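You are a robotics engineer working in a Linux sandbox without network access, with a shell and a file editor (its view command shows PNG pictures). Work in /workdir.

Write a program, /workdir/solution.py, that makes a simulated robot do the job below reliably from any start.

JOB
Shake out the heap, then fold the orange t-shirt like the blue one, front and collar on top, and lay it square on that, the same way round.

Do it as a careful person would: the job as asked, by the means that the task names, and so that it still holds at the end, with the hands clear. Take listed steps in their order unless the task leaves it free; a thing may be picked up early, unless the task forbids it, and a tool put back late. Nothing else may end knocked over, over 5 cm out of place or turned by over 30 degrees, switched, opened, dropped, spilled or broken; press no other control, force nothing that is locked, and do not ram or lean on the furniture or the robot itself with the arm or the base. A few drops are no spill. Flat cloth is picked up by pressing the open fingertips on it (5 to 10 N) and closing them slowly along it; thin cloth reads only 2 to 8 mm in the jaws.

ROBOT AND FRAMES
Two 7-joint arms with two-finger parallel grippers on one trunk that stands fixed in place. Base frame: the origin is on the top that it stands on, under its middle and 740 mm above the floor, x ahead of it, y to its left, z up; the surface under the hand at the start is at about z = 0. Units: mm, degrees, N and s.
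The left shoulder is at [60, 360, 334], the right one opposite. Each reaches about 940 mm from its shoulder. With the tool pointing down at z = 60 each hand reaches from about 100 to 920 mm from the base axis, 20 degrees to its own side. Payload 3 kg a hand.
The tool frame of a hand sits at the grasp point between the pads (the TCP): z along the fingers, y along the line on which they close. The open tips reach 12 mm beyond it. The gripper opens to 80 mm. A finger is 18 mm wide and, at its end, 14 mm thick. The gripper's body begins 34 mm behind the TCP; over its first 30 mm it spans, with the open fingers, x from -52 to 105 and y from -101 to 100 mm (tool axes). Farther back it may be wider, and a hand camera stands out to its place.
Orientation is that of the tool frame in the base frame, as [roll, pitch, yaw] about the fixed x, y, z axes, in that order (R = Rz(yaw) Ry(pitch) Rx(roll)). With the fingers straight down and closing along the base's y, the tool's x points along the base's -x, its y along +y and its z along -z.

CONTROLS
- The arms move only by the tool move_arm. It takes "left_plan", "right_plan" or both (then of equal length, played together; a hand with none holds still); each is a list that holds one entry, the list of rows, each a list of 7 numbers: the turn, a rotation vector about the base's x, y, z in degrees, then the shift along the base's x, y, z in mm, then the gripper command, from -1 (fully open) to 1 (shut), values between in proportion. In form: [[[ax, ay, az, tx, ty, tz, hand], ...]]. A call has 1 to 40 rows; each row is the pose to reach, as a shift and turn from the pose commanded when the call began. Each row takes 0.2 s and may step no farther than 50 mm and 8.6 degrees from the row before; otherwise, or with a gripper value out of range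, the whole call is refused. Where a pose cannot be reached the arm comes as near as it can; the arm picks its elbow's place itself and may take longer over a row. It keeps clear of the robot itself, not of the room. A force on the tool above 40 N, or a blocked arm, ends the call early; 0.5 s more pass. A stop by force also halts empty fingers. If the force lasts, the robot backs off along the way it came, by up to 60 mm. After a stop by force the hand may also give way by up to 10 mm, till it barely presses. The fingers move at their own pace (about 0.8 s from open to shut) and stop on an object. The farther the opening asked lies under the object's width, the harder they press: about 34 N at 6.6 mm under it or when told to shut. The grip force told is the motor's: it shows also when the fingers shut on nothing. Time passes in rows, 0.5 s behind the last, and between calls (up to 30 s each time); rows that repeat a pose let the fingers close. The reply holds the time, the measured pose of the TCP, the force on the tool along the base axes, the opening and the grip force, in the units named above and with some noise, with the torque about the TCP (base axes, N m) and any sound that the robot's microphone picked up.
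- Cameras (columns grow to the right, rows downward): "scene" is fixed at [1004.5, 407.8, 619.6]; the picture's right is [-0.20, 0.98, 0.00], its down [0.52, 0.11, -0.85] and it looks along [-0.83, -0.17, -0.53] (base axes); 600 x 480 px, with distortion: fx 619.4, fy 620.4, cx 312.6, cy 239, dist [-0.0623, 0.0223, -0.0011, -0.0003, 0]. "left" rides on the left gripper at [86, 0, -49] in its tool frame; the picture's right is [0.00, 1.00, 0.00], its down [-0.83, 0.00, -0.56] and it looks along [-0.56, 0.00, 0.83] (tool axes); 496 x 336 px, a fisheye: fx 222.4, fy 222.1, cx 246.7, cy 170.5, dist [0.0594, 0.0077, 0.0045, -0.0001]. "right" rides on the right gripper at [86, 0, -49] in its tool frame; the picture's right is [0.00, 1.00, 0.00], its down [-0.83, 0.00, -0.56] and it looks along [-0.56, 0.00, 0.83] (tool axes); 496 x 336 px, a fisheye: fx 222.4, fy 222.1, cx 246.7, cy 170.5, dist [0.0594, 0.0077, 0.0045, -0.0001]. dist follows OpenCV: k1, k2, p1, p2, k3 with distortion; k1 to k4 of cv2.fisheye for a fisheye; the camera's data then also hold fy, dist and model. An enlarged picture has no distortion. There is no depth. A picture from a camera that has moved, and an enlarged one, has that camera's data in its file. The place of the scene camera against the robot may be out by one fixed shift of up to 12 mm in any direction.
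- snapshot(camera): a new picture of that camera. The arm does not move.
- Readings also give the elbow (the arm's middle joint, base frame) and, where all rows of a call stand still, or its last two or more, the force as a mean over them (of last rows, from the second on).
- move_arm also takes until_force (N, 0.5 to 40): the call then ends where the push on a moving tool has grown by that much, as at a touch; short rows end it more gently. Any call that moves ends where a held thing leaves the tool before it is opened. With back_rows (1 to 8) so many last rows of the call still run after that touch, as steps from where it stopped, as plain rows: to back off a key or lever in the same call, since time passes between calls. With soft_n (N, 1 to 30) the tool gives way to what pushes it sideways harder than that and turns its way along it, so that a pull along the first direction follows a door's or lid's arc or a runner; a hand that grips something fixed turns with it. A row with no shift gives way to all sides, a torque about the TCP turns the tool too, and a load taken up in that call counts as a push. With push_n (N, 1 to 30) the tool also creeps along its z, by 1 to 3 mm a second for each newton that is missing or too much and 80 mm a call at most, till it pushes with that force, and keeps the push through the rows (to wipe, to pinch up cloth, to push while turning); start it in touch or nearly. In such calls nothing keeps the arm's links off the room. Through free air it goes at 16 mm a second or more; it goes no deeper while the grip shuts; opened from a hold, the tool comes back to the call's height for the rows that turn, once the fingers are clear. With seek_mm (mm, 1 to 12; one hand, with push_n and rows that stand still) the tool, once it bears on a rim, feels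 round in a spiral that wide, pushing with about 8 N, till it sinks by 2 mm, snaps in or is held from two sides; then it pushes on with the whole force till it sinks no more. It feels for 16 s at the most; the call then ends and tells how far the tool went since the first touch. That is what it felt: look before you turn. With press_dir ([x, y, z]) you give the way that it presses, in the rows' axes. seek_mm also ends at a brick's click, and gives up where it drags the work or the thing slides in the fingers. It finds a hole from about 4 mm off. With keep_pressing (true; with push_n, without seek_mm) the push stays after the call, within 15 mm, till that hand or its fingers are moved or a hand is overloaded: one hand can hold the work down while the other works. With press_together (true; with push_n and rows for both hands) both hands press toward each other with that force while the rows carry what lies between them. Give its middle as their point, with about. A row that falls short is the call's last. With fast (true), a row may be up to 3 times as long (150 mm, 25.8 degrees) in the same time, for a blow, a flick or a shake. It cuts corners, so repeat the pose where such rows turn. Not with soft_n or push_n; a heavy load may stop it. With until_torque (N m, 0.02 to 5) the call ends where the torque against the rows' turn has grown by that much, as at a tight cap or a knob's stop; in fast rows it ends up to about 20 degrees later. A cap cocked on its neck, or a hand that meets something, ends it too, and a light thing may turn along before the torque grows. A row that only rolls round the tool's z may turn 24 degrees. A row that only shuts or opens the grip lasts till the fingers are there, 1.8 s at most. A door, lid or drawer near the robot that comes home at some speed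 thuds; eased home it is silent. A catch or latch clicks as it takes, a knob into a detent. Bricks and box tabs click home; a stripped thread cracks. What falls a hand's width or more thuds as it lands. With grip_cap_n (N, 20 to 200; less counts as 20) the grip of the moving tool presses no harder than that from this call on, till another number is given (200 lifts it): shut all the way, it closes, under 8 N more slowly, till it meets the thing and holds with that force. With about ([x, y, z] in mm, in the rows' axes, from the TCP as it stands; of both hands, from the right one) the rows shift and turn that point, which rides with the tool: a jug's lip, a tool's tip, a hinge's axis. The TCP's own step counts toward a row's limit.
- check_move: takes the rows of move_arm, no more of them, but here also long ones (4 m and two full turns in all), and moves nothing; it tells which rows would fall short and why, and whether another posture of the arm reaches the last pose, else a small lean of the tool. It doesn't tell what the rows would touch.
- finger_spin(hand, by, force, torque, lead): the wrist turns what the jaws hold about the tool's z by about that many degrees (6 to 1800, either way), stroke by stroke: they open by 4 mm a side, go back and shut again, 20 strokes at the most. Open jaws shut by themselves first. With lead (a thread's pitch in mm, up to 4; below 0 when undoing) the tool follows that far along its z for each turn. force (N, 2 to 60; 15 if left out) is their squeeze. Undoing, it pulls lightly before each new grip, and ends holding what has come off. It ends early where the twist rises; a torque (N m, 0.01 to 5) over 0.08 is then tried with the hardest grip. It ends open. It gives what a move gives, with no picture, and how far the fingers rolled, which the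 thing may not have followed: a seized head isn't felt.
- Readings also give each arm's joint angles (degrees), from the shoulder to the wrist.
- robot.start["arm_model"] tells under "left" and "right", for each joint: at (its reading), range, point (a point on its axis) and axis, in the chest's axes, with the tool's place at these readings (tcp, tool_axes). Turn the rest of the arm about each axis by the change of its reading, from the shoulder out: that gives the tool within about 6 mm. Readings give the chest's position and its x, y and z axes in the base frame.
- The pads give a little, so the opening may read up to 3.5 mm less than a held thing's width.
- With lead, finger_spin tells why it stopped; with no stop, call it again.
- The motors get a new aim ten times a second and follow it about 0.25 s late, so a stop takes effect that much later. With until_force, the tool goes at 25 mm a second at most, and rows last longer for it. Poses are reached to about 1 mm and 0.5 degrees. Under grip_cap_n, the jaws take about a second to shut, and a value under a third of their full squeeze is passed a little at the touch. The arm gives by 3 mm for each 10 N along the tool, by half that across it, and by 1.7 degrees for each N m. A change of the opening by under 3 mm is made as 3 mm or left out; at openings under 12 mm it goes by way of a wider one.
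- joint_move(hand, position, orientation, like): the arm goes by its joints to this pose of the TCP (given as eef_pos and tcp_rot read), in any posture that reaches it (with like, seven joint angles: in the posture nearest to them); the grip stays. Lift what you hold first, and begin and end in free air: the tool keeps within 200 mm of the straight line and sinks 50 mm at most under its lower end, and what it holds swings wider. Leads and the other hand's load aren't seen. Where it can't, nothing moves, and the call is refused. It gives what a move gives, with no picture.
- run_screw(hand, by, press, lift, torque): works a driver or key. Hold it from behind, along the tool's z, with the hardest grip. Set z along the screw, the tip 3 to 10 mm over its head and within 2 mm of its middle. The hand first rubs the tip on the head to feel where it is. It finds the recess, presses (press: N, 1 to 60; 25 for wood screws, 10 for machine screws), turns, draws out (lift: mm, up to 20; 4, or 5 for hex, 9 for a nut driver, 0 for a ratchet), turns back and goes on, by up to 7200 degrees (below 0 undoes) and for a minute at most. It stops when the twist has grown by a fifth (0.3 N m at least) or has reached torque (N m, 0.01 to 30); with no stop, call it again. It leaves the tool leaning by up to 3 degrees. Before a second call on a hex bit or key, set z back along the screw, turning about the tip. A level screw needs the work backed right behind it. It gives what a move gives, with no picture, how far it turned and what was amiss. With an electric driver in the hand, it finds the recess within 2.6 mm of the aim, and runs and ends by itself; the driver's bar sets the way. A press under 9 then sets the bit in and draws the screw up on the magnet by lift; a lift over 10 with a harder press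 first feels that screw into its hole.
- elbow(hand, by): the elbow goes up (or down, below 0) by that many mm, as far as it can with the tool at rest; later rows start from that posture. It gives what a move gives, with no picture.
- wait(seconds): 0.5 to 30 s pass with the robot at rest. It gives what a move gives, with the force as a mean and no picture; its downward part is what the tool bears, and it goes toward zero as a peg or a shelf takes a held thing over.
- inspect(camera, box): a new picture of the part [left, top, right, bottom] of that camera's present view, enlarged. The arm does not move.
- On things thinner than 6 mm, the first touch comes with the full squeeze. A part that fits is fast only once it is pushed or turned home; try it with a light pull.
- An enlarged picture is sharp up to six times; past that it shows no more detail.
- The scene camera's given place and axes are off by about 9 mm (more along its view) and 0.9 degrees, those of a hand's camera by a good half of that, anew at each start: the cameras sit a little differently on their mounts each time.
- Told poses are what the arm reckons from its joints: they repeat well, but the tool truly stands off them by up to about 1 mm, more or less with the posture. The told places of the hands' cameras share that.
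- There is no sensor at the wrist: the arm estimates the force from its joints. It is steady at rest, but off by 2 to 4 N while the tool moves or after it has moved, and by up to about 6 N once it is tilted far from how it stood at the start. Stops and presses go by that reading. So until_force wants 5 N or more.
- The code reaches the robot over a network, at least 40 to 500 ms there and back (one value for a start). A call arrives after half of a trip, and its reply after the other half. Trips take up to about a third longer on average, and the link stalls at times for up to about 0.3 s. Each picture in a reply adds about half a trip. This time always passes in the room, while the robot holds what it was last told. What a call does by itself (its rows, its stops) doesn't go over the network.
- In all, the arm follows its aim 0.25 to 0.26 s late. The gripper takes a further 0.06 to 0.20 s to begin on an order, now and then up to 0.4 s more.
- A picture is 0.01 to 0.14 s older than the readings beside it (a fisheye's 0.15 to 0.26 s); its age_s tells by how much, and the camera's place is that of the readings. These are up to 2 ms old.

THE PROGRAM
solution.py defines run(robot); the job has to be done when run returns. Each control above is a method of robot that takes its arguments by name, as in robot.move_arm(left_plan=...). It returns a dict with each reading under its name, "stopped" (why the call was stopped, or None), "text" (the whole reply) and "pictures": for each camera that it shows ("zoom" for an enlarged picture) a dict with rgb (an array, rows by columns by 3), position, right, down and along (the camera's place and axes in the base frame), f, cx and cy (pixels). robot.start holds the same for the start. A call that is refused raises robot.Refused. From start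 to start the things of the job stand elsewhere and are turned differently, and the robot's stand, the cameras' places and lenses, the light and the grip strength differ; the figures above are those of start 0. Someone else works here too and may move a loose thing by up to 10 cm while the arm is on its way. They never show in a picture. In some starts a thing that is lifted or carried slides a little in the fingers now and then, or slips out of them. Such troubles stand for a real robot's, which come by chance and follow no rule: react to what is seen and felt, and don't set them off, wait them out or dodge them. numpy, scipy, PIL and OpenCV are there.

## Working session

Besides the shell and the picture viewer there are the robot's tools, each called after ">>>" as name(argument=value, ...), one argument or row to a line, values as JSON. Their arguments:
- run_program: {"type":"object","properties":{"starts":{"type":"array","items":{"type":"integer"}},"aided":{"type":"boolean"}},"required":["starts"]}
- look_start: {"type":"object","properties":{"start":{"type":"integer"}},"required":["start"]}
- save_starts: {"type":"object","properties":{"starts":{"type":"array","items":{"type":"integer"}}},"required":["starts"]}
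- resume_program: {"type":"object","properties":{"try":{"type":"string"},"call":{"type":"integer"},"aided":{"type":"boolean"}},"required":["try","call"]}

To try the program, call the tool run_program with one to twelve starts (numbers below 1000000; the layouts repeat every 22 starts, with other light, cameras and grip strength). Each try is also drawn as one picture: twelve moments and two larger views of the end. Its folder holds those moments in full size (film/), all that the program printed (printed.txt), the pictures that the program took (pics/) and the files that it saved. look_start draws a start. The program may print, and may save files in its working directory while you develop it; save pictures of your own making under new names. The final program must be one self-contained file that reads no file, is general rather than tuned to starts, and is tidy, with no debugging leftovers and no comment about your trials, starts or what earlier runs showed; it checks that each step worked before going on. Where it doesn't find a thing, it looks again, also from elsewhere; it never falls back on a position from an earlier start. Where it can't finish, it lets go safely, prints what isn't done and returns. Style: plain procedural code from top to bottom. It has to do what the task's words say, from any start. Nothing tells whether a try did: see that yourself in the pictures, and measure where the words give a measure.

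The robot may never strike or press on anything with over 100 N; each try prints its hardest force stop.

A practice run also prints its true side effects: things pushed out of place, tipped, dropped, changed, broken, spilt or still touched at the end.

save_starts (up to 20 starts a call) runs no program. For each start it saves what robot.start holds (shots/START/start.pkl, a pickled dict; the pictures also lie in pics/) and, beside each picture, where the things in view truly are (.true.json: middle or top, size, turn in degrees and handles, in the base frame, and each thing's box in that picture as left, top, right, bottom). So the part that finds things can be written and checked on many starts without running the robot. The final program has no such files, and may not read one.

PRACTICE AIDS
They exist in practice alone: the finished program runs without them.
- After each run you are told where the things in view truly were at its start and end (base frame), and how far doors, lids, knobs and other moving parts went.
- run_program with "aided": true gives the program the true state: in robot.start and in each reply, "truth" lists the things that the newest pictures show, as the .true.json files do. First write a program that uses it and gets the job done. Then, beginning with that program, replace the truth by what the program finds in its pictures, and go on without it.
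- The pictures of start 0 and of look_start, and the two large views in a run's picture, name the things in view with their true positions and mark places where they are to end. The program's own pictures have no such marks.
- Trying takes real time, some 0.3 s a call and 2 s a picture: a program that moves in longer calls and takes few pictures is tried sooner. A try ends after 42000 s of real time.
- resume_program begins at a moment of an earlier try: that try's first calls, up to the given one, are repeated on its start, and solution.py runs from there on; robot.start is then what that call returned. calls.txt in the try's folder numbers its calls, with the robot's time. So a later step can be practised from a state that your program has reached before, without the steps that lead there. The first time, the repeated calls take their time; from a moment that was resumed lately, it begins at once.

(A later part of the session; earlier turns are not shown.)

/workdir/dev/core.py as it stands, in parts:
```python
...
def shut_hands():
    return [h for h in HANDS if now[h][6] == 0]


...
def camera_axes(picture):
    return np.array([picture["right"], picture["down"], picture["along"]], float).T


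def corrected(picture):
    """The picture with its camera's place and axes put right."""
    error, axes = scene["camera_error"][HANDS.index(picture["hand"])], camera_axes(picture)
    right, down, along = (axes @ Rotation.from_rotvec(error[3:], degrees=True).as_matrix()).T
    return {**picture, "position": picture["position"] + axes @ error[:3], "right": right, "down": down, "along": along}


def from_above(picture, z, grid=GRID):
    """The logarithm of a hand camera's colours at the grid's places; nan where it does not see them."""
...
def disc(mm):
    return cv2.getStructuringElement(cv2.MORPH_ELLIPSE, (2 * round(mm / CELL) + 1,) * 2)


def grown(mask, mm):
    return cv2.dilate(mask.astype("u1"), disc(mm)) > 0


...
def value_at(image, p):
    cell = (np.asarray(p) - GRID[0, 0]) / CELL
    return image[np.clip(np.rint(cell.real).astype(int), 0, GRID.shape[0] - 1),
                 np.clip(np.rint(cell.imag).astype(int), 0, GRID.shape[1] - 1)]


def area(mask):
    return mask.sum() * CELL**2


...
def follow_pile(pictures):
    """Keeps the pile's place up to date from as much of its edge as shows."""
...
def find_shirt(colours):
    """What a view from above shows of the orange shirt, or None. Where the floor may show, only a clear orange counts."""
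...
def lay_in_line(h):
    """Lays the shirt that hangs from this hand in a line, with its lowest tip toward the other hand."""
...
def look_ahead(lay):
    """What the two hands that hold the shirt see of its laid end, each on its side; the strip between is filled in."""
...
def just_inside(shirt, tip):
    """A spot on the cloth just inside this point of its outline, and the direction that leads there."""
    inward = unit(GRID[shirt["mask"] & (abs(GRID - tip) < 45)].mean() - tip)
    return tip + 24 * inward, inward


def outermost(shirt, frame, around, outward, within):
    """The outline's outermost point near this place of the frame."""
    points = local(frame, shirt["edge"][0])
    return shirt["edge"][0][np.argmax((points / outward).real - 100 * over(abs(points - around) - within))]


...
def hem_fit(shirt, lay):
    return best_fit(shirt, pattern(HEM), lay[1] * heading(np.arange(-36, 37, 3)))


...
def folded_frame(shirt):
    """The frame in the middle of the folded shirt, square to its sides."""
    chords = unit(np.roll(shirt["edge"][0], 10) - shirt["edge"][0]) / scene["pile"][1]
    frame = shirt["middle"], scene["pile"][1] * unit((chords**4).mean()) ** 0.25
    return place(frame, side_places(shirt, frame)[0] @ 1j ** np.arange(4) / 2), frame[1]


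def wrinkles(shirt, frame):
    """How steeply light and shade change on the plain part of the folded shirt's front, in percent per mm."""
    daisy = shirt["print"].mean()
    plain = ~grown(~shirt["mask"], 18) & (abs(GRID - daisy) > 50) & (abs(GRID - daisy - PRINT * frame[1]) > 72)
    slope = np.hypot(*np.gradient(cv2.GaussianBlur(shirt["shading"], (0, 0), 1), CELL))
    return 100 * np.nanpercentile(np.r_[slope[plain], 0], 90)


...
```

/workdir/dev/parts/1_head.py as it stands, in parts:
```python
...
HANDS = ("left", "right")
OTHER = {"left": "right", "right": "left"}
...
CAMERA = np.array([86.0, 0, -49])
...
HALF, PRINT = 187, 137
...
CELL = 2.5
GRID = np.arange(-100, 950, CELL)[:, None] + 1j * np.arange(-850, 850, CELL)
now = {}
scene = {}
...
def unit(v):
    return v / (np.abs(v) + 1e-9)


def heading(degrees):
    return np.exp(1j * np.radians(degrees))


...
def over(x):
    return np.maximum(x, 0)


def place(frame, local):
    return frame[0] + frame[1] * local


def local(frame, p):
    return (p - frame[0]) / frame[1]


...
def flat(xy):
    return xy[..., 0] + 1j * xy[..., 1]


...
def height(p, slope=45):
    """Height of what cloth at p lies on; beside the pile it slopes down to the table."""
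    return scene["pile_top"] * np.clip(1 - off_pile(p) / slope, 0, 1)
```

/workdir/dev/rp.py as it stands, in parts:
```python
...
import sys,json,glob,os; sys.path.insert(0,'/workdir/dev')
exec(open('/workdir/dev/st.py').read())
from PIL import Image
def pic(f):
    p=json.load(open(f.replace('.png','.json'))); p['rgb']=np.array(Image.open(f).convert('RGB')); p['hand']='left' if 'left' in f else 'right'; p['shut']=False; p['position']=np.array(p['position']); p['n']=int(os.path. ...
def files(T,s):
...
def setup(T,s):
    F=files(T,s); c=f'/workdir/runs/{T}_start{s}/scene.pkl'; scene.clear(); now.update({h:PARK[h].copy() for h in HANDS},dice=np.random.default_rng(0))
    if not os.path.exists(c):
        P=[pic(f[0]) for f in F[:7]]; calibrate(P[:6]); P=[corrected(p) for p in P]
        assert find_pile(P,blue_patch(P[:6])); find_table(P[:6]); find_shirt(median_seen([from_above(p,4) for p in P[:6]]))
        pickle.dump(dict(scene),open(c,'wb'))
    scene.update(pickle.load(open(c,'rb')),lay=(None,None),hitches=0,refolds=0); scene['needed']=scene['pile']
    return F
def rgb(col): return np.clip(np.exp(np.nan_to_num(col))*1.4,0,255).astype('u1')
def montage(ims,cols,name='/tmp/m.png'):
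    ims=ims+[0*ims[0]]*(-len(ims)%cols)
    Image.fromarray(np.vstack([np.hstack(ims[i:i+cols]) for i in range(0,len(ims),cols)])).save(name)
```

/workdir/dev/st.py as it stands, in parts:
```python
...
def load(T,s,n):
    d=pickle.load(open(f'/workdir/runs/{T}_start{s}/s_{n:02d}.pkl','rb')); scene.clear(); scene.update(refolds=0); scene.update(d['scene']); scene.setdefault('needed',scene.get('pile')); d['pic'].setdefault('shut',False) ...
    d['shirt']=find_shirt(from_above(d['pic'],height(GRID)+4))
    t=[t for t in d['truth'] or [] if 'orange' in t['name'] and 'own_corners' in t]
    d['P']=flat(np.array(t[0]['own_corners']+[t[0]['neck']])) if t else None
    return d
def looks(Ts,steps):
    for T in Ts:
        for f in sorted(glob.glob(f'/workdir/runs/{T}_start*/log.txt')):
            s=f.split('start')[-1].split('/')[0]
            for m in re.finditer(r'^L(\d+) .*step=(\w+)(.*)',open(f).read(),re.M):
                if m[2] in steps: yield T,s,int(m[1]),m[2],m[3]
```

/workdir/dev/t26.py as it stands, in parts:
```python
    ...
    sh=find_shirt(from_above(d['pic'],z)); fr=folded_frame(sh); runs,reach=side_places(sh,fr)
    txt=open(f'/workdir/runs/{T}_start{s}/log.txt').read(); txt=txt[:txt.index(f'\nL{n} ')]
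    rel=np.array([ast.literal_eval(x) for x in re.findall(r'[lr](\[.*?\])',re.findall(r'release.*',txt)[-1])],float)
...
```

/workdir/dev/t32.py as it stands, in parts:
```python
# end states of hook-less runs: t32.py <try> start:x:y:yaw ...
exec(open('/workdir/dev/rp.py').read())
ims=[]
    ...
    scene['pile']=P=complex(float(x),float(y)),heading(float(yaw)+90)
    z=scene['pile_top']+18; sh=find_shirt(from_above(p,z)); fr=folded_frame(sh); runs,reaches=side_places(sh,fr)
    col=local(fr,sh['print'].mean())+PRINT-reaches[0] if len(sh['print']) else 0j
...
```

View /tmp/m.png

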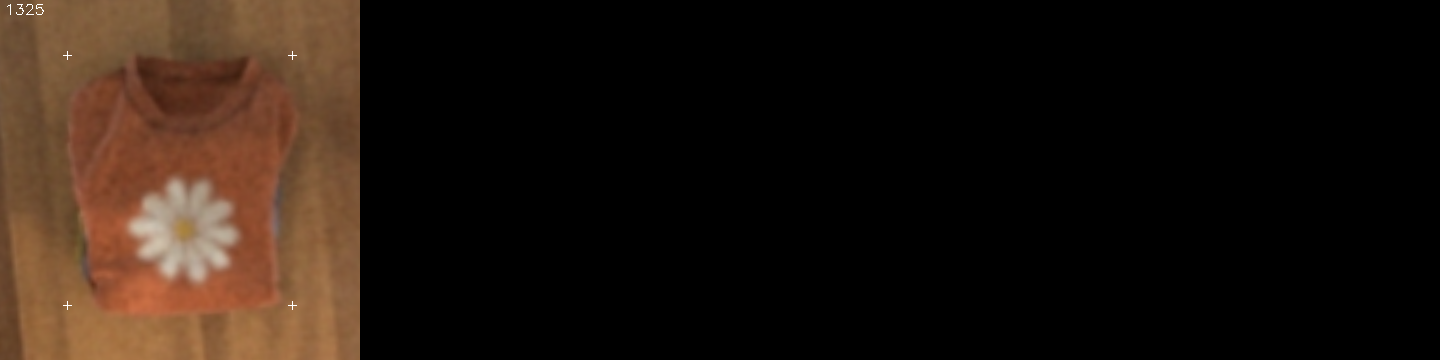

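```bash
cd /workdir && cat > /tmp/a.py <<'EOF'
exec(open('/workdir/dev/st.py').read())
W=[]
for f in sorted(glob.glob('/workdir/runs/06[789]_*/log.txt')+glob.glob('/workdir/runs/070_*/log.txt')):
    t=open(f).read()
    for m in re.finditer(r'widths (\[\[.*?\]\]).*\n(?:[^L].*\n)*L\d+ .*step=half',t): W.append(eval(m[1]))
W=np.array(W); print(len(W)); print('sum',np.median(W.sum(1),0)); print('sd',W.sum(1).std(0).round()); print('max side',np.percentile(W.max(1),90,0).round()); print('min side',np.percentile(W.min(1),10,0).round())
for T,s,n,step,rest in looks(['060','062','067','068','069','070'],('line',)):
    d=load(T,s,n); sh=d['shirt']; line=d['last']
    if not sh: continue
    tip=outermost(sh,line,-80,1,220)
    t=open(f'/workdir/runs/{T}_start{s}/log.txt').read(); i=t.index(f'\nL{n} '); steps=re.findall(r'step=(\w+)',t[i:])[1:8]
    k=next((j for j,x in enumerate(steps) if x in('hem','line')),len(steps)); prev=re.findall(r'step=(\w+)',t[:i])[-1]; op=re.findall(r'laid line.*op ([\d.]+)',t[:i])[-1]
    held=''
    if d['P'] is not None and shut_hands(): D=abs(d['P']-flat(now[shut_hands()[0]])); held='HHSSN'[D.argmin()]+f'{D.min():.0f}'
    print(f"{local(line,tip).real:.0f}",T,s,n,prev,op,held,''.join(x[0] if x!='hem' else 'H' for x in steps[:k+1]))
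EOF
python3 /tmp/a.py > /tmp/o.txt; head -5 /tmp/o.txt; tail -n +6 /tmp/o.txt | sort -n | awk '{printf "%s %s %s %s %s | ", $1,substr($5,1,3),$6,$7,$8}'
```

```text
37
sum [175. 172. 164. 163. 164. 164. 166. 166. 163. 162. 159.]
sd [12. 12. 10. 10. 10. 10.  9.  9.  8.  9. 31.]
max side [99. 97. 90. 92. 93. 94. 95. 95. 94. 95. 94.]
min side [74. 73. 67. 68. 71. 72. 73. 71. 71. 68. 58.]
-130 fol 6.5 H9 l | -124 lin 6.1 S16 l | -94 fol 4.1 l  | -87 hel 3.8 S30 ll | -82 pus 4.7 S12 l | -78 lin 4.0 H14 l | -78 pus 3.3 S12 l | -77 fol 4.0 H10  | -77 hel 4.6 S34 l | -74 sta 3.8 S13 l | -73 sta 4.2 S14 l | -72 pus 3.5 H14 l | -69 tip 4.6 H20 l | -69 sta 3.4 S14 l | -68 fol 6.9 S71 l | -64 lin 5.1 S10 l | -59 lin 4.2 H43 l | -57 sta 4.0 S13 l | -56 fol 4.6 S33 l | -42 fol 3.2 N28 l | -41 lin 3.8 N11 l | -40 hel 4.8 H25 l | -39 lin 4.2 N8 l | -39 lin 4.0 S31  | -31 sta 4.2 l  | -28 lin 4.0 H16 l | -23 fol 4.0 S27 l | -20 hem 3.8 H23 l | -16 tip 5.0 S22 l | -16 tip 7.1 l  | -16 fol 3.5   | -13 lin 5.1 H13 hhhhl | -11 lin 3.1 H9 hhhh | -10 hem 2.7 H65 hhhtH | -7 hem 4.6 hhtH  | -6 hem 5.3 S25 hhhhl | -6 pus 4.2 S24 hhtl | -4 hel 3.3 S13 hl | -3 sta 3.4 S11 htpH | -1 hel 5.6 H19 hhhh | -0 lin 4.2 S48 hhhhtl | -0 pus 4.5 S20 hhhhl | 1 hem 4.0 S15 hhtH | 1 hem 3.7 S11 hh | 2 tip 4.2 S6 hl | 2 hem 4.2 S20 hhtH | 3 lin 4.3 S14 htH | 4 lin 4.2 S20 l | 5 lin 2.6 H62 hhhhl | 8 sta 2.9 S4 htH | 8 hel 3.4 S12 hl | 8 tip 4.2 hhhh  | 9 hem 3.6 S16 hhtH | 10 sta 3.7 S10 hhtH | 10 pus 3.6 S9 hhtH | 10 hem 4.0 hhtH  | 11 lin 4.6 H24 hhtH | 11 hem 3.6 S12 hhhhl | 12 lin 4.0 S10 htH | 13 sta 3.4 hhtH  | 14 lin 3.6 S22 htH | 14 pus 3.1 S12 htH | 14 pus 4.2 S17 hhtH | 14 lin 4.2 hhtH  | 15 hem 4.1 S9 hhtH | 17 hem 3.2 S24 htH | 17 fol 2.5 hhtl  | 17 hem 4.0 hhtH  | 19 sta 4.0 S2 hhtH | 19 hel 4.7 S3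 hhtH | 19 sta 3.8 hhtppl  | 19 pus 3.2 hhtH  | 20 sta 3.7 S11 hhtH | 21 sta 3.9 S1 hhtH | 21 sta 3.5 S1 hhtpppp | 22 sta 4.1 S14 hhtH | 22 sta 3.8 S9 hhtH | 22 hem 3.7 S12 hhtH | 22 sta 3.4 hhtppH  | 22 sta 3.6 hhtH  | 23 hem 3.9 S8 hhtH | 23 pus 3.6 S11 hhtH | 23 hel 3.9 S15 hhtH | 24 pus 3.7 S21 hhl | 25 sta 4.1 S17 hhtH | 25 pus 3.6 S17 hhtH | 25 pus 3.6 hhtH  | 26 hal 4.0 H14 hh | 26 pus 4.3 htH  | 27 sta 3.4 S2 hhtpppp | 28 sta 3.6 S11 hhtH | 29 sta 3.8 S10 hhtH | 29 pus 3.2 S11 hhtH | 30 sta 3.8 S14 hhtH | 30 sta 3.8 S0 hhttttl | 31 sta 3.8 S2 hhtppH | 32 sta 4.0 hhttttl  | 34 sta 3.6 S8 hhhhl | 34 sta 3.6 S1 hhtppl | 34 sta 3.7 S10 hhtH | 35 sta 4.1 S3 hhtpl | 36 sta 4.2 S4 hhtppH | 36 lin 3.4 S17 hhtH | 37 pus 4.3 hhhhl  | 38 sta 3.7 S5 hhtH | 39 sta 4.2 S16 hhtH | 39 hem 4.3 hhtH  | 41 sle 5.0 H15 hhtH | 43 hem 3.5 S6 hhtH | 43 lin 3.8 S15 htH | 44 pus 4.2 S13 hhtH | 44 hel 3.7 N23 hhhh | 45 lin 4.2 S20 htH | 45 sta 3.4 S3 hhtH | 45 lin 3.9 S21 hhtH | 47 hem 3.9 S13 hhtH | 47 hel 3.4 S16 htH | 47 pus 4.1 hhhl  | 48 hem 4.3 S16 hhtH | 49 sta 3.4 S11 hhtH | 50 sta 4.0 S7 hhtH | 51 hem 3.9 S7 hhtH | 51 sta 3.8 S6 hhtpppp | 53 sta 3.5 S22 hhl | 53 sta 3.5 N13 hhhhl | 54 lin 3.1 H28 hhtH | 55 lin 3.9 S6 htH | 55 lin 3.7 hh  | 56 pus 4.2 S15 hhtH | 57 pus 4.2 S12 htH | 58 sta 4.2 N10 htl | 62 hel 3.1 H14 hhhh | 62 fol 3.4 S25 hhhh | 66 tip 4.6 H22 hhttttl | 72 lin 4.1 H16 hhtpppp | 74 tip 3.6 H31 hh | 75 pus 4.0 S21 htH | 76 hel 3.7 S12 htH | 76 pus 3.8 S22 hhtH | 77 hel 4.4 htH  | 78 pus 3.0 S21 hhtH | 79 lin 4.3 hhtpl  | 83 pus 3.1 S16 htH | 84 pus 4.0 S19 htH | 87 hel 3.5 H9 hhhhl | 87 lin 4.0 S22 hhtH | 89 sta 3.5 S24 hhtH | 90 hel 3.8 htH  | 91 sta 3.8 S23 hhtH | 92 hel 3.4 H4 hhhhl | 92 pus 4.2 hhtH  | 95 sta 4.2 hhtH  | 97 tip 4.2 H19 hhtpppp | 100 sta 3.6 S10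 hhtH | 101 pus 3.6 H12 hhttttl | 107 lin 3.9 H16 hhtH | 118 pus 4.0 hhtpppp  | 
```

```bash
cd /workdir && cat > dev/t36.py <<'EOF'
# held looks with the chosen corner: t36.py <size> <cols> try:start:n,n ...
exec(open('/workdir/dev/rp.py').read())
N=int(sys.argv[1]); ims=[]
CA=np.array([[0,1,0],[-0.829,0,-0.559],[-0.559,0,0.829]]).T
def tcp(p): R=camera_axes(p)@CA.T; return p['position']-R@CAMERA
for a in sys.argv[3:]:
    T,s,ns=a.split(':'); F=setup(T,s)
    for i in map(int,ns.split(',')):
        k=(np.arange(N)-N/2)*460/N; px=lambda p:(int((c-p).imag*N/460+N/2),int((c-p).real*N/460+N/2))
        if F[i+1][1]!=F[i][1]+1:
            p=corrected(pic(F[i][0])); c=find_shirt(from_above(p,4))['middle']; im=rgb(from_above(p,4,c-k[:,None]-1j*k)).copy(); txt=''
        else:
            P=[pic(F[j][0]) for j in (i,i+1)]
            for p in P: p['shut']=True; now[p['hand']]=np.r_[tcp(p),0,0,0,0]
            snap=lambda hs:P; away=-1j*unit(flat(now['left']-now['right'])); lay=(flat(now['left']+now['right'])/2+away*140,away)
            sh=look_ahead(lay); c=place(lay,-90); g=c-k[:,None]-1j*k
            im=rgb(np.where(local(lay,g).imag[...,None]>0,*[from_above(corrected(p),4,g) for p in P])).copy()
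            points = local(lay, sh["edge"][0])
            blunt = value_at(cv2.filter2D(sh["mask"].astype("f4"), -1, disc(60) / disc(60).sum()), sh["edge"][0])
            corner = np.argmax(points.real + 0.3 * abs(points.imag) - 9 * over(-105 - points.real) - 200 * blunt)
            cv2.circle(im,px(just_inside(sh,sh['edge'][0][corner])[0]),4,(0,255,0)); txt=f"{np.round(points[corner])} a{area(sh['mask'])/1000:.0f}"
            for h in HANDS: cv2.circle(im,px(flat(now[h])),3,(0,255,255))
        cv2.putText(im,f"{s} {i} {txt}",(2,11),0,.38,(255,255,0)); ims.append(im)
montage(ims,int(sys.argv[2]))
EOF
python3 dev/t36.py 220 7 074:1325:51,52,54,56,58,60,61,62,64,66,67,69,70,72,74,75,76,78,80,82,83,85,87,89 074:1335:24,25,27,29,31 074:1334:46,47,49,51,53,55
```

```text
Traceback (most recent call last):
  File "/workdir/dev/t36.py", line 18, in <module>
    points = local(lay, sh["edge"][0])
                        ~~^^^^^^^^
TypeError: 'NoneType' object is not subscriptable
```

View /tmp/m.png

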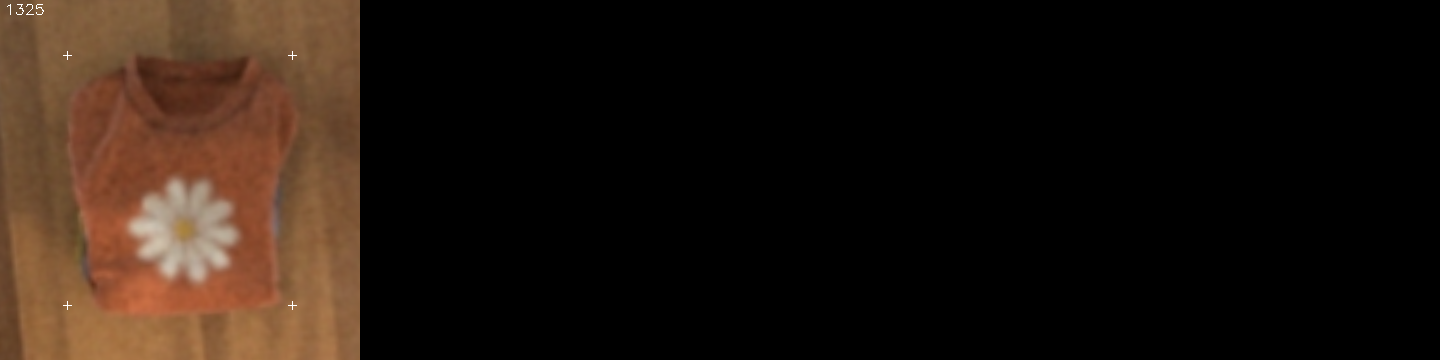

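```bash
cd /workdir && python3 - <<'EOF'
s=open('/workdir/dev/t36.py').read().split('\n')
i=next(k for k,l in enumerate(s) if 'points = local' in l)
s[i:i+4]=["            txt='none'","            if sh:"]+['    '+l for l in s[i:i+4]]
open('/workdir/dev/t36.py','w').write('\n'.join(s))
EOF
python3 dev/t36.py 220 7 074:1325:51,52,54,56,58,60,61,62,64,66,67,69,70,72,74,75,76,78,80,82,83,85,87,89 074:1335:24,25,27,29,31 074:1334:46,47,49,51,53,55
```

```text
(no output)
```

View /tmp/m.png

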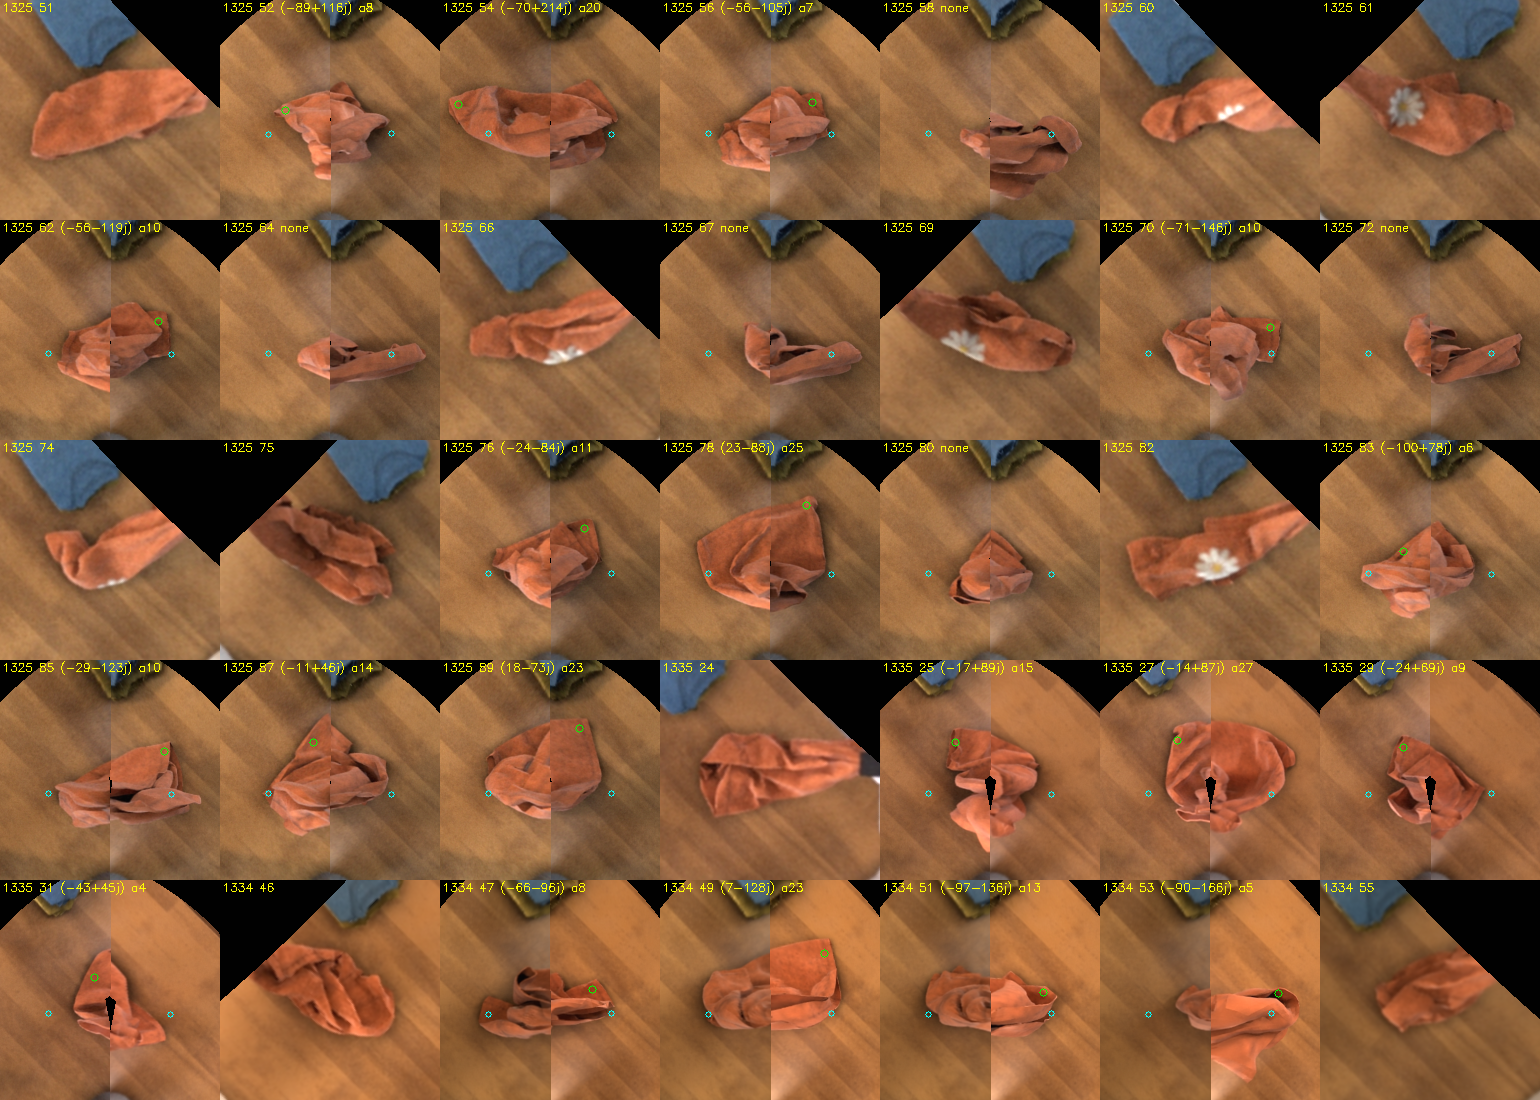

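```bash
cd /workdir && grep -h "folded " runs/070_*/log.txt | grep size | cut -c1-190; cat > /tmp/a.py <<'EOF'
exec(open('/workdir/dev/rp.py').read())
CA=np.array([[0,1,0],[-0.829,0,-0.559],[-0.559,0,0.829]]).T
def tcp(p): R=camera_axes(p)@CA.T; return p['position']-R@CAMERA
for s in '1321 1322 1324 1325 1328 1330 1331 1332 1334 1335 1338 1339'.split():
    F=setup('074',s); i=7; out=[]
    while i<len(F)-1:
        if F[i+1][1]!=F[i][1]+1: out.append('.'); i+=1; continue
        P=[pic(F[j][0]) for j in (i,i+1)]
        for p in P: p['shut']=True; now[p['hand']]=np.r_[tcp(p),0,0,0,0]
        snap=lambda hs:P; away=-1j*unit(flat(now['left']-now['right'])); lay=(flat(now['left']+now['right'])/2+away*140,away)
        if abs(flat(now['left']-now['right']))>180:
            sh=look_ahead(lay); out.append(f" {i}:{area(sh['mask'])/1000:.0f}/{hem_fit(sh,lay)[0]:.2f}" if sh else ' -')
        i+=2
    print(s,''.join(out))
for f in sorted(glob.glob('/workdir/runs/06[02789]_*/log.txt')+glob.glob('/workdir/runs/070_*/log.txt')):
    t=open(f).read()
    for m in re.finditer(r'L(\d+) .*step=held area (\d+).*\n   fit \d+ ([\d.]+)',t):
        if int(m[2])>=20 and float(m[3])<=.75: print(f.split('/')[-2],m[1],m[2],m[3],''.join(x[0] if x!='hem' else 'H' for x in re.findall(r'step=(\w+)',t[m.end():])[:5]))
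EOF
python3 /tmp/a.py
```

```text
   folded OK wr 0.8 size [221. 192.] jut [6. 8. 4. 9.] edges [ 9.  1. 12. 11.] at (-3,-6)@1 print (-25,2)
   folded ['it is not smooth'] wr 2.33 size [198. 180.] jut [11.  9.  5.  7.] edges [ -8.   4.  13. -10.] at (-13,6)@5 print (-39,-9)
   folded OK wr 1.21 size [200. 185.] jut [10.  9.  3.  7.] edges [-12.   4.  13.   0.] at (-16,-0)@2 print (-36,6)
   folded OK wr 1.2 size [199. 184.] jut [9. 8. 2. 7.] edges [-13.   4.  12.   1.] at (-16,-0)@2 print (-36,6)
   folded OK wr 1.22 size [201. 183.] jut [11.  8.  2.  6.] edges [-11.   4.  11.  -1.] at (-16,-0)@2 print (-34,7)
   folded ['it is not smooth', 'it lies askew'] wr 3.48 size [195. 182.] jut [15.  8.  8.  8.] edges [-9.  9.  8. -7.] at (-17,0)@11 print (-27,11)
   folded OK wr 1.26 size [207. 179.] jut [7. 3. 3. 5.] edges [-0.  2.  9. -1.] at (-8,3)@2 print (-30,2)
   folded OK wr 1.32 size [208. 176.] jut [8. 3. 3. 4.] edges [ 0.  2.  9. -2.] at (-8,3)@2 print (-30,3)
   folded OK wr 1.34 size [215. 195.] jut [5. 9. 3. 4.] edges [ 3. 14. 13.  6.] at (-8,0)@5 print (-27,5)
   folded OK wr 2.04 size [220. 185.] jut [12.  7.  5. 10.] edges [ 7.  3. 11.  2.] at (-4,1)@3 print (-18,-12)
   folded ['it is not smooth'] wr 3.4 size [196. 193.] jut [ 7. 10.  2.  8.] edges [-4.  3.  0. 10.] at (-5,-6)@1 print (-44,-6)
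   folded OK wr 1.24 size [213. 185.] jut [10. 10.  3.  7.] edges [11.  4.  2.  1.] at (1,-1)@1 print (-19,-3)
   folded OK wr 1.26 size [212. 184.] jut [10.  9.  4.  8.] edges [9. 3. 2. 1.] at (1,-1)@1 print (-19,-4)
   folded OK wr 1.39 size [207. 185.] jut [6. 7. 3. 9.] edges [ 7.  6.  4. -3.] at (-1,2)@5 print (-30,-1)
1321 .. 9:22/0.65 11:33/0.99..................
1322 .. 9:25/0.70 11:34/1.00..............
1324 .. 9:33/0.65 11:34/0.91.......
1325 .. 9:29/0.68 11:33/1.00....... 22:15/0.60 24:33/0.83... 29:8/0.55. 32:20/0.53 34:30/0.45 36:28/0.44 38:23/0.49............ 52:8/0.53 54:20/0.67 56:7/0.51 -.. 62:10/0.47 -. -. 70:10/0.61 -.. 76:11/0.59 78:25/0.68 -. 83:6/0.39 85:10/0.48 87:14/0.53 89:23/0.60. 92:18/0.52 94:32/0.97... 99:24/0.71 101:35/0.94.
1328 .... 11:29/0.71 13:32/0.98........... 28:25/0.56 30:36/0.86... 35:25/0.64 37:35/0.97....... 46:22/0.53 48:33/0.95.......
1330 .... 11:36/0.98.......
1331 .. 9:18/0.64 11:17/0.63 13:37/0.81... 18:30/0.59 20:36/0.93......
1332 ..... 12:22/0.84... 17:28/0.92......
1334 .... 11:28/0.63 13:30/0.90...... 21:16/0.57 23:37/0.54 25:19/0.53 27:32/0.66... 32:22/0.60 34:33/0.65......... 47:8/0.36 49:23/0.85 51:13/0.55 53:5/0.55.... 59:11/0.28 61:34/0.54 63:27/0.76... 68:20/0.62 70:29/0.82... 75:23/0.89......
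1335 .... 11:26/0.67 13:29/0.80... 18:4/0.42 20:23/0.78... 25:15/0.53 27:27/0.48 29:9/0.44 31:4/0.29. 34:33/0.83......
1338 .. 9:31/0.72 11:34/0.99.......
1339 .. 9:34/0.98.......
060_start1188 3 30 0.67 htHsc
060_start1190 3 29 0.60 htHsc
060_start1191 3 28 0.66 htHsc
060_start1193 3 25 0.70 htHsh
060_start1195 3 25 0.71 htHsc
060_start1196 9 30 0.67 htHsc
060_start1197 3 29 0.70 hhhlh
060_start1197 4 23 0.67 hhlhl
060_start1199 3 31 0.67 htHsh
060_start1200 3 30 0.66 htHsc
060_start1202 3 28 0.69 htHsc
060_start1205 3 26 0.68 htHsc
062_start1210 8 29 0.68 htHss
062_start1211 3 23 0.69 htppp
062_start1211 18 23 0.72 htttt
062_start1211 25 24 0.67 h
062_start1212 3 28 0.64 htplh
062_start1213 9 23 0.73 htHss
062_start1214 3 31 0.67 htHss
062_start1215 3 29 0.70 htHss
062_start1217 5 24 0.72 htHss
062_start1218 3 32 0.68 htHss
062_start1219 4 30 0.69 htHss
062_start1222 4 25 0.69 htHss
062_start1222 15 26 0.51 h
062_start1223 3 31 0.72 htHss
067_start1232 3 30 0.68 htHss
067_start1233 3 28 0.64 htttt
067_start1233 11 20 0.56 htppp
067_start1234 3 25 0.66 htppl
067_start1236 3 32 0.66 htHss
067_start1245 3 32 0.60 htHss
067_start1248 3 32 0.63 htHlh
067_start1248 8 23 0.69 htHss
067_start1250 9 36 0.70 hhtlh
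067_start1250 11 29 0.75 tlhlh
067_start1250 18 23 0.39 h
067_start1250 19 32 0.71 
068_start1255 3 20 0.59 htppp
068_start1255 11 23 0.65 hhhlh
068_start1255 12 23 0.71 hhlhh
068_start1255 18 29 0.50 hlhhh
068_start1255 23 38 0.58 h
068_start1257 5 22 0.75 htHss
068_start1259 17 29 0.71 hh
068_start1262 13 21 0.53 htHss
068_start1263 4 33 0.67 htHss
068_start1266 9 21 0.62 hhhlh
068_start1266 11 20 0.29 hlhhh
068_start1266 15 22 0.67 hh
068_start1266 17 29 0.52 
068_start1268 4 30 0.67 htHss
068_start1268 12 32 0.55 htHss
068_start1271 3 29 0.66 htppH
069_start1277 3 26 0.62 htppp
069_start1277 11 23 0.59 htlhh
069_start1277 15 30 0.70 htppp
069_start1279 5 22 0.57 htHlh
069_start1279 10 27 0.63 htHss
069_start1281 8 23 0.70 htHss
069_start1281 20 33 0.60 hh
069_start1281 21 26 0.57 h
069_start1282 4 31 0.68 htHss
069_start1282 20 31 0.63 htHss
069_start1284 3 33 0.69 htHss
069_start1284 20 24 0.53 htHlh
069_start1284 25 33 0.65 h
069_start1286 4 23 0.72 htHss
069_start1288 5 20 0.60 htHlh
069_start1288 10 25 0.67 htHss
069_start1290 5 25 0.70 htHlh
069_start1290 12 25 0.50 hlhhh
069_start1290 13 34 0.64 lhhhh
069_start1291 5 30 0.72 htHss
069_start1291 21 28 0.67 htHss
069_start1293 3 32 0.60 htppH
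069_start1293 17 23 0.41 hlhht
069_start1293 18 20 0.65 lhhtH
069_start1294 5 31 0.52 hlhht
069_start1294 13 29 0.65 htHss
069_start1295 13 32 0.66 htHss
070_start1298 3 29 0.69 htHss
070_start1299 3 29 0.67 htttt
070_start1299 11 28 0.66 htplh
070_start1299 16 22 0.61 htppp
070_start1300 3 28 0.68 htppl
070_start1300 10 35 0.50 hhlht
070_start1300 12 25 0.65 lhtHs
070_start1301 9 25 0.66 htHss
070_start1304 5 30 0.71 htHss
070_start1305 7 26 0.58 hlhtH
070_start1305 19 23 0.40 h
070_start1307 4 28 0.71 htHss
070_start1311 9 27 0.68 htHss
070_start1314 3 33 0.65 htHlh
070_start1314 8 22 0.72 htHss
070_start1315 3 27 0.62 htppH
070_start1318 4 33 0.61 htHlh
070_start1318 9 25 0.68 htHss
070_start1319 3 32 0.69 htHss
```

```bash
cd /workdir && cat > dev/t37.py <<'EOF'
# the two end views of films, cropped round the marked boxes: t37.py <try> starts...
import sys,numpy as np; from PIL import Image
ims=[]
for s in sys.argv[2:]:
    a=np.array(Image.open(f'/workdir/runs/{sys.argv[1]}_start{s}/film.png').convert('RGB'))[600:]
    for v in (a[:,:640],a[:,640:]):
        y,x=np.nonzero((v[...,0]>230)&(v[...,1]<60)&(v[...,2]>200))
        cx,cy,r=((x.min()+x.max())/2,(y.min()+y.max())/2,max(np.ptp(x),np.ptp(y))*.6) if len(x) else (320,200,200)
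        im=Image.fromarray(v).crop((cx-r,cy-r,cx+r,cy+r)).resize((250,250),Image.BICUBIC); ims.append(np.clip(np.array(im)*1.3,0,255).astype('u1'))
ims+=[0*ims[0]]*(-len(ims)%6)
Image.fromarray(np.vstack([np.hstack(ims[i:i+6]) for i in range(0,len(ims),6)])).save('/tmp/m.png')
EOF
python3 dev/t37.py 074 1328 1332 1338 1331 1335 1324
```

```text
(no output)
```

View /tmp/m.png

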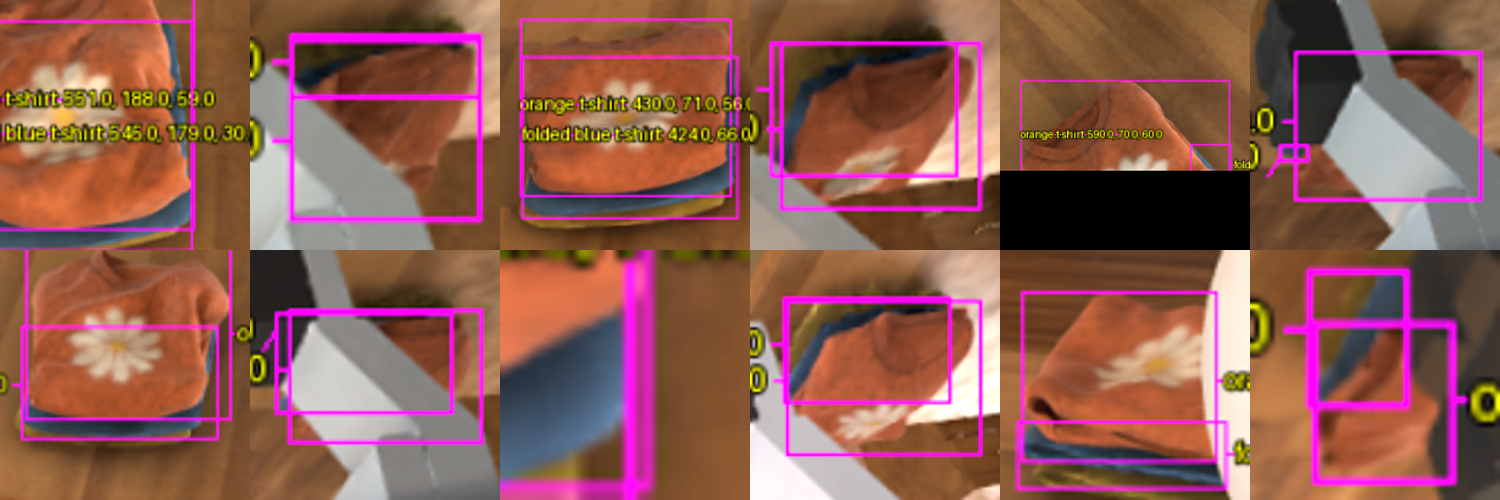

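```bash
cd /workdir && cat > dev/t37.py <<'EOF'
# last film frames, cropped round the orange shirt: t37.py <try> <size> <cols> starts...
import sys,glob,numpy as np,cv2; from PIL import Image
ims=[]; N,C=int(sys.argv[2]),int(sys.argv[3])
for s in sys.argv[4:]:
    v=np.array(Image.open(sorted(glob.glob(f'/workdir/runs/{sys.argv[1]}_start{s}/film/*'))[-1]).convert('RGB'))
    c=np.log(cv2.GaussianBlur(v.astype('f4'),(0,0),1)+4); o=(c[...,0]-1.5*c[...,1]+.5*c[...,2]>.33)&(c[...,0]-c[...,2]>.8); b=(c[...,0]-c[...,2]<-.2)
    sc=cv2.GaussianBlur(o.astype('f4'),(0,0),22)**2*np.sqrt(cv2.GaussianBlur(b.astype('f4'),(0,0),50)); y,x=np.unravel_index(sc.argmax(),sc.shape)
    r=max(40,np.sqrt(o[max(0,y-90):y+90,max(0,x-90):x+90].sum())*.95)
    im=np.clip(np.array(Image.fromarray(v).crop((x-r,y-r,x+r,y+r)).resize((N,N),Image.BICUBIC))*1.3,0,255).astype('u1'); cv2.putText(im,s,(3,13),0,.45,(255,255,0)); ims.append(im)
ims+=[0*ims[0]]*(-len(ims)%C)
Image.fromarray(np.vstack([np.hstack(ims[i:i+C]) for i in range(0,len(ims),C)])).save('/tmp/m.png')
EOF
python3 dev/t37.py 074 250 6 1321 1322 1324 1328 1330 1331 1332 1334 1335 1338 1339
```

```text
(no output)
```

View /tmp/m.png

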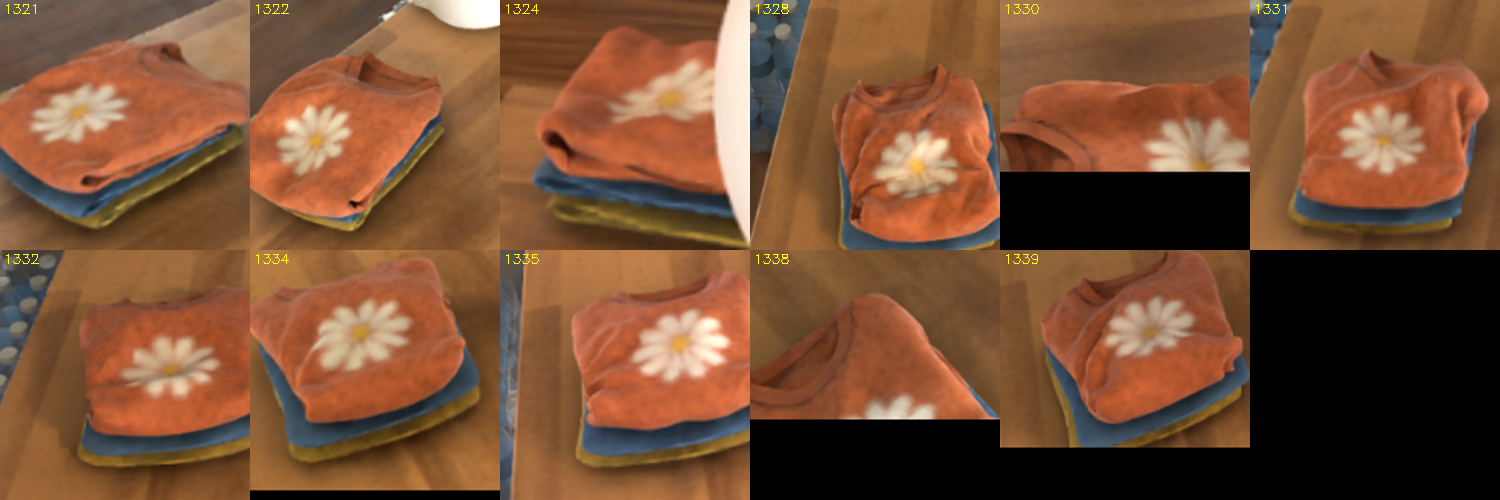

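```bash
cd /workdir && cat > dev/t38.py <<'EOF'
# smoothness measures over all packets
exec(open('/workdir/dev/rp.py').read())
C='/workdir/dev/packets.pkl'
if not os.path.exists(C):
    S=[]
    for T,s,n,step,rest in looks(['067','068','069','070'],('folded',)):
        d=load(T,s,n); S.append((f'{s}:{n}',d['pic'],dict(scene)))
    for a in '1321:205:-575:53 1322:318:-516:58 1324:642:103:130 1328:545:179:145 1330:586:300:174 1331:607:97:140 1332:424:66:141 1334:496:-18:129 1335:472:78:132 1338:597:64:136 1339:535:-4:140 1325:518:-10:129:20 1328:520:185:135:22 1328:520:185:135:57 1334:566:35:130:45'.split():
        s,x,y,yaw,n=(a+':-1').split(':')[:5]; F=setup('074',s); scene['pile']=complex(float(x),float(y)),heading(float(yaw)+90); S.append((f'{s}:{n}',corrected(pic(F[int(n)][0])),dict(scene)))
    pickle.dump(S,open(C,'wb'))
def wr2(sh,fr,col,sig=1.3,margin=13,pc=90):
    daisy=sh['print'].mean(); col=cv2.GaussianBlur(col,(0,0),sig)
    plain=~grown(~sh['mask'],margin)&(abs(GRID-daisy-PRINT*fr[1])>72)
    sl=np.array(np.gradient(col,CELL,axis=(0,1)))[:,plain]
    A=sl[...,1:]-sl[...,:1]; k=np.linalg.lstsq(A.reshape(-1,2),sl[...,0].ravel(),rcond=None)[0]
    return 100*np.percentile(np.hypot(*(sl[...,0]-A@k)),pc)
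R=[]
for name,p,sc in pickle.load(open(C,'rb')):
    scene.clear(); scene.update(sc); z=scene['pile_top']+18; col=from_above(p,z); sh=find_shirt(col)
    if not sh or len(sh['print'])<50: continue
    fr=folded_frame(sh); a,b=wrinkles(sh,fr),wr2(sh,fr,col)
    k=(np.arange(170)-85)*1.5; im=rgb(from_above(p,z,place(fr,-k[:,None]-1j*k))).copy(); cv2.putText(im,f"{name} {a:.2f} {b:.2f}",(2,10),0,.38,(255,255,255)); cv2.putText(im,f"a{area(sh['mask'])/1000:.1f}",(2,166),0,.38,(255,255,255)); R.append((b,im))
montage([im for _,im in sorted(R,key=lambda r:r[0])],9)
EOF
python3 dev/t38.py
```

```text
(no output)
```

View /tmp/m.png

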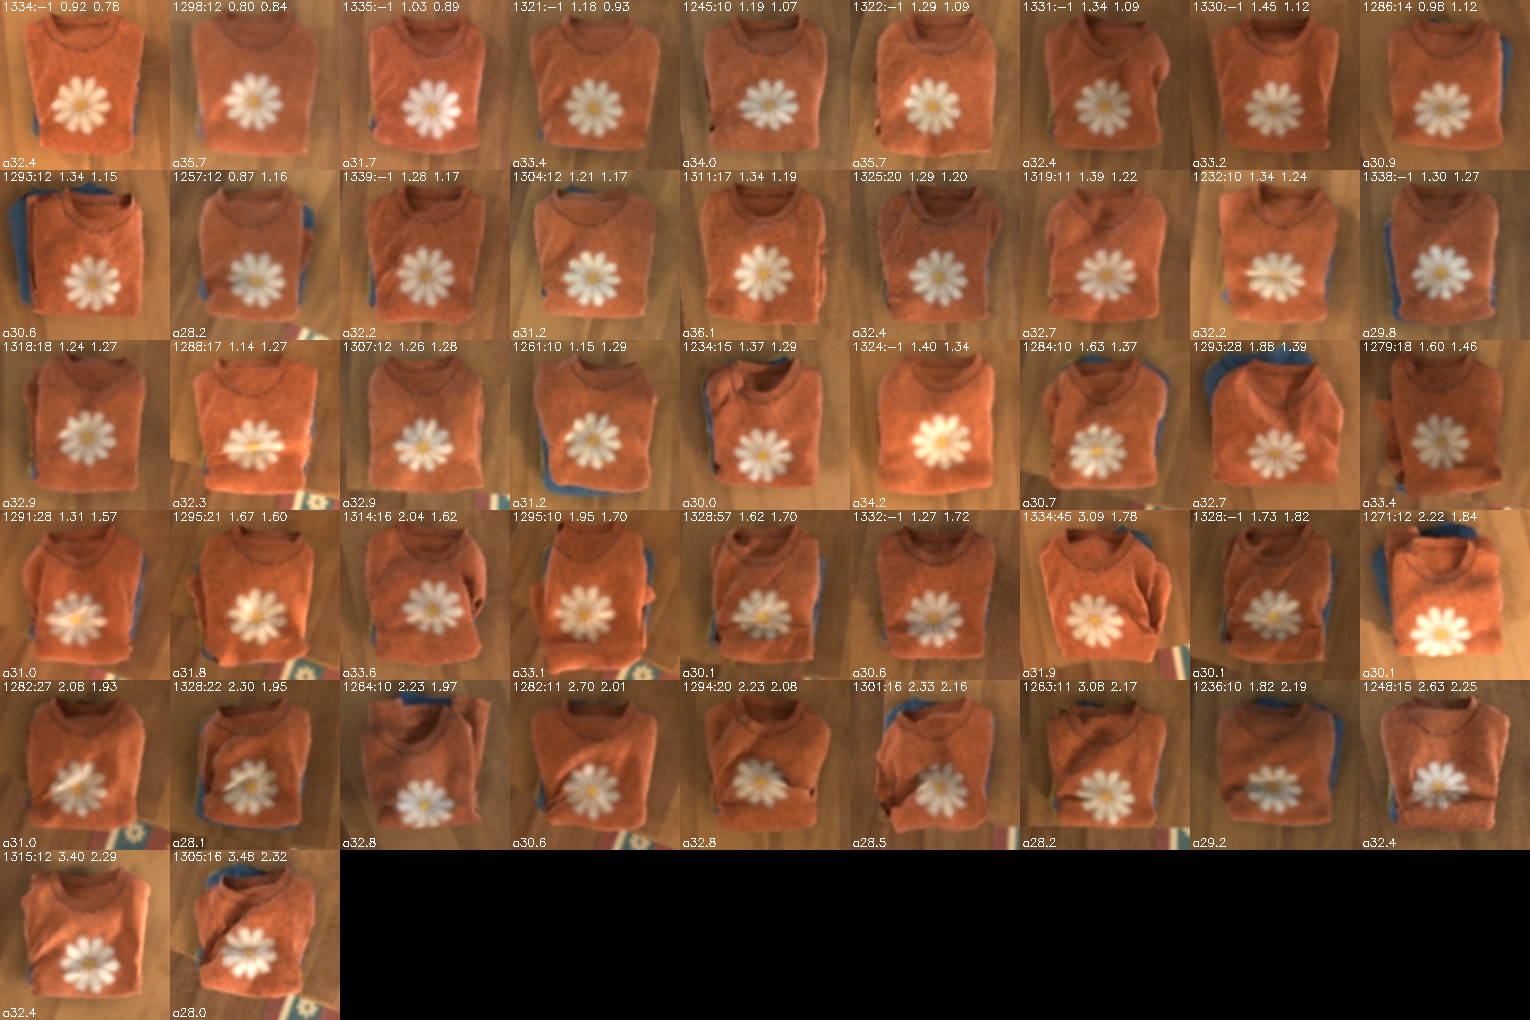

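```bash
cd /workdir && cat > /tmp/a.py <<'EOF'
exec(open('/workdir/dev/rp.py').read())
shake_and_lay=lambda w: None
ims=[]
for s,ns in (('1325',(40,41,42,43,44,45,46,47,48,49,50,60,74)),('1334',(46,55,56,57,58)),('1328',(25,26,27))):
    F=setup('074',s)
    if s=='1334': scene['pile']=(566+35j,heading(-140))
    for i in ns:
        p=corrected(pic(F[i][0])); h=OTHER[p['hand']]; follow_pile([p]); scene['needed']=scene['pile']; line=lay_in_line(h); sh=find_shirt(from_above(p,height(GRID)+4)); tip=outermost(sh,line,-80,1,220)
        k=(np.arange(210)-105)*1.7; c=place(line,-110); g=place((c,line[1]),-k[:,None]-1j*k); im=rgb(from_above(p,8,g)).copy(); q=local((c,line[1]),just_inside(sh,tip)[0])
        cv2.circle(im,(int(105-q.imag/1.7),int(105-q.real/1.7)),3,(0,255,0)); cv2.putText(im,f"{s} {i} {np.round(local(line,tip))}",(2,11),0,.4,(255,255,0)); ims.append(im)
montage(ims,7)
EOF
python3 /tmp/a.py; for s in 1325 1334 1328 1339; do stat -c '%y' runs/074_start$s/calls.txt; done
```

```text
1970-01-01 00:00:00.000000000 +0000
1970-01-01 00:00:00.000000000 +0000
1970-01-01 00:00:00.000000000 +0000
1970-01-01 00:00:00.000000000 +0000
```

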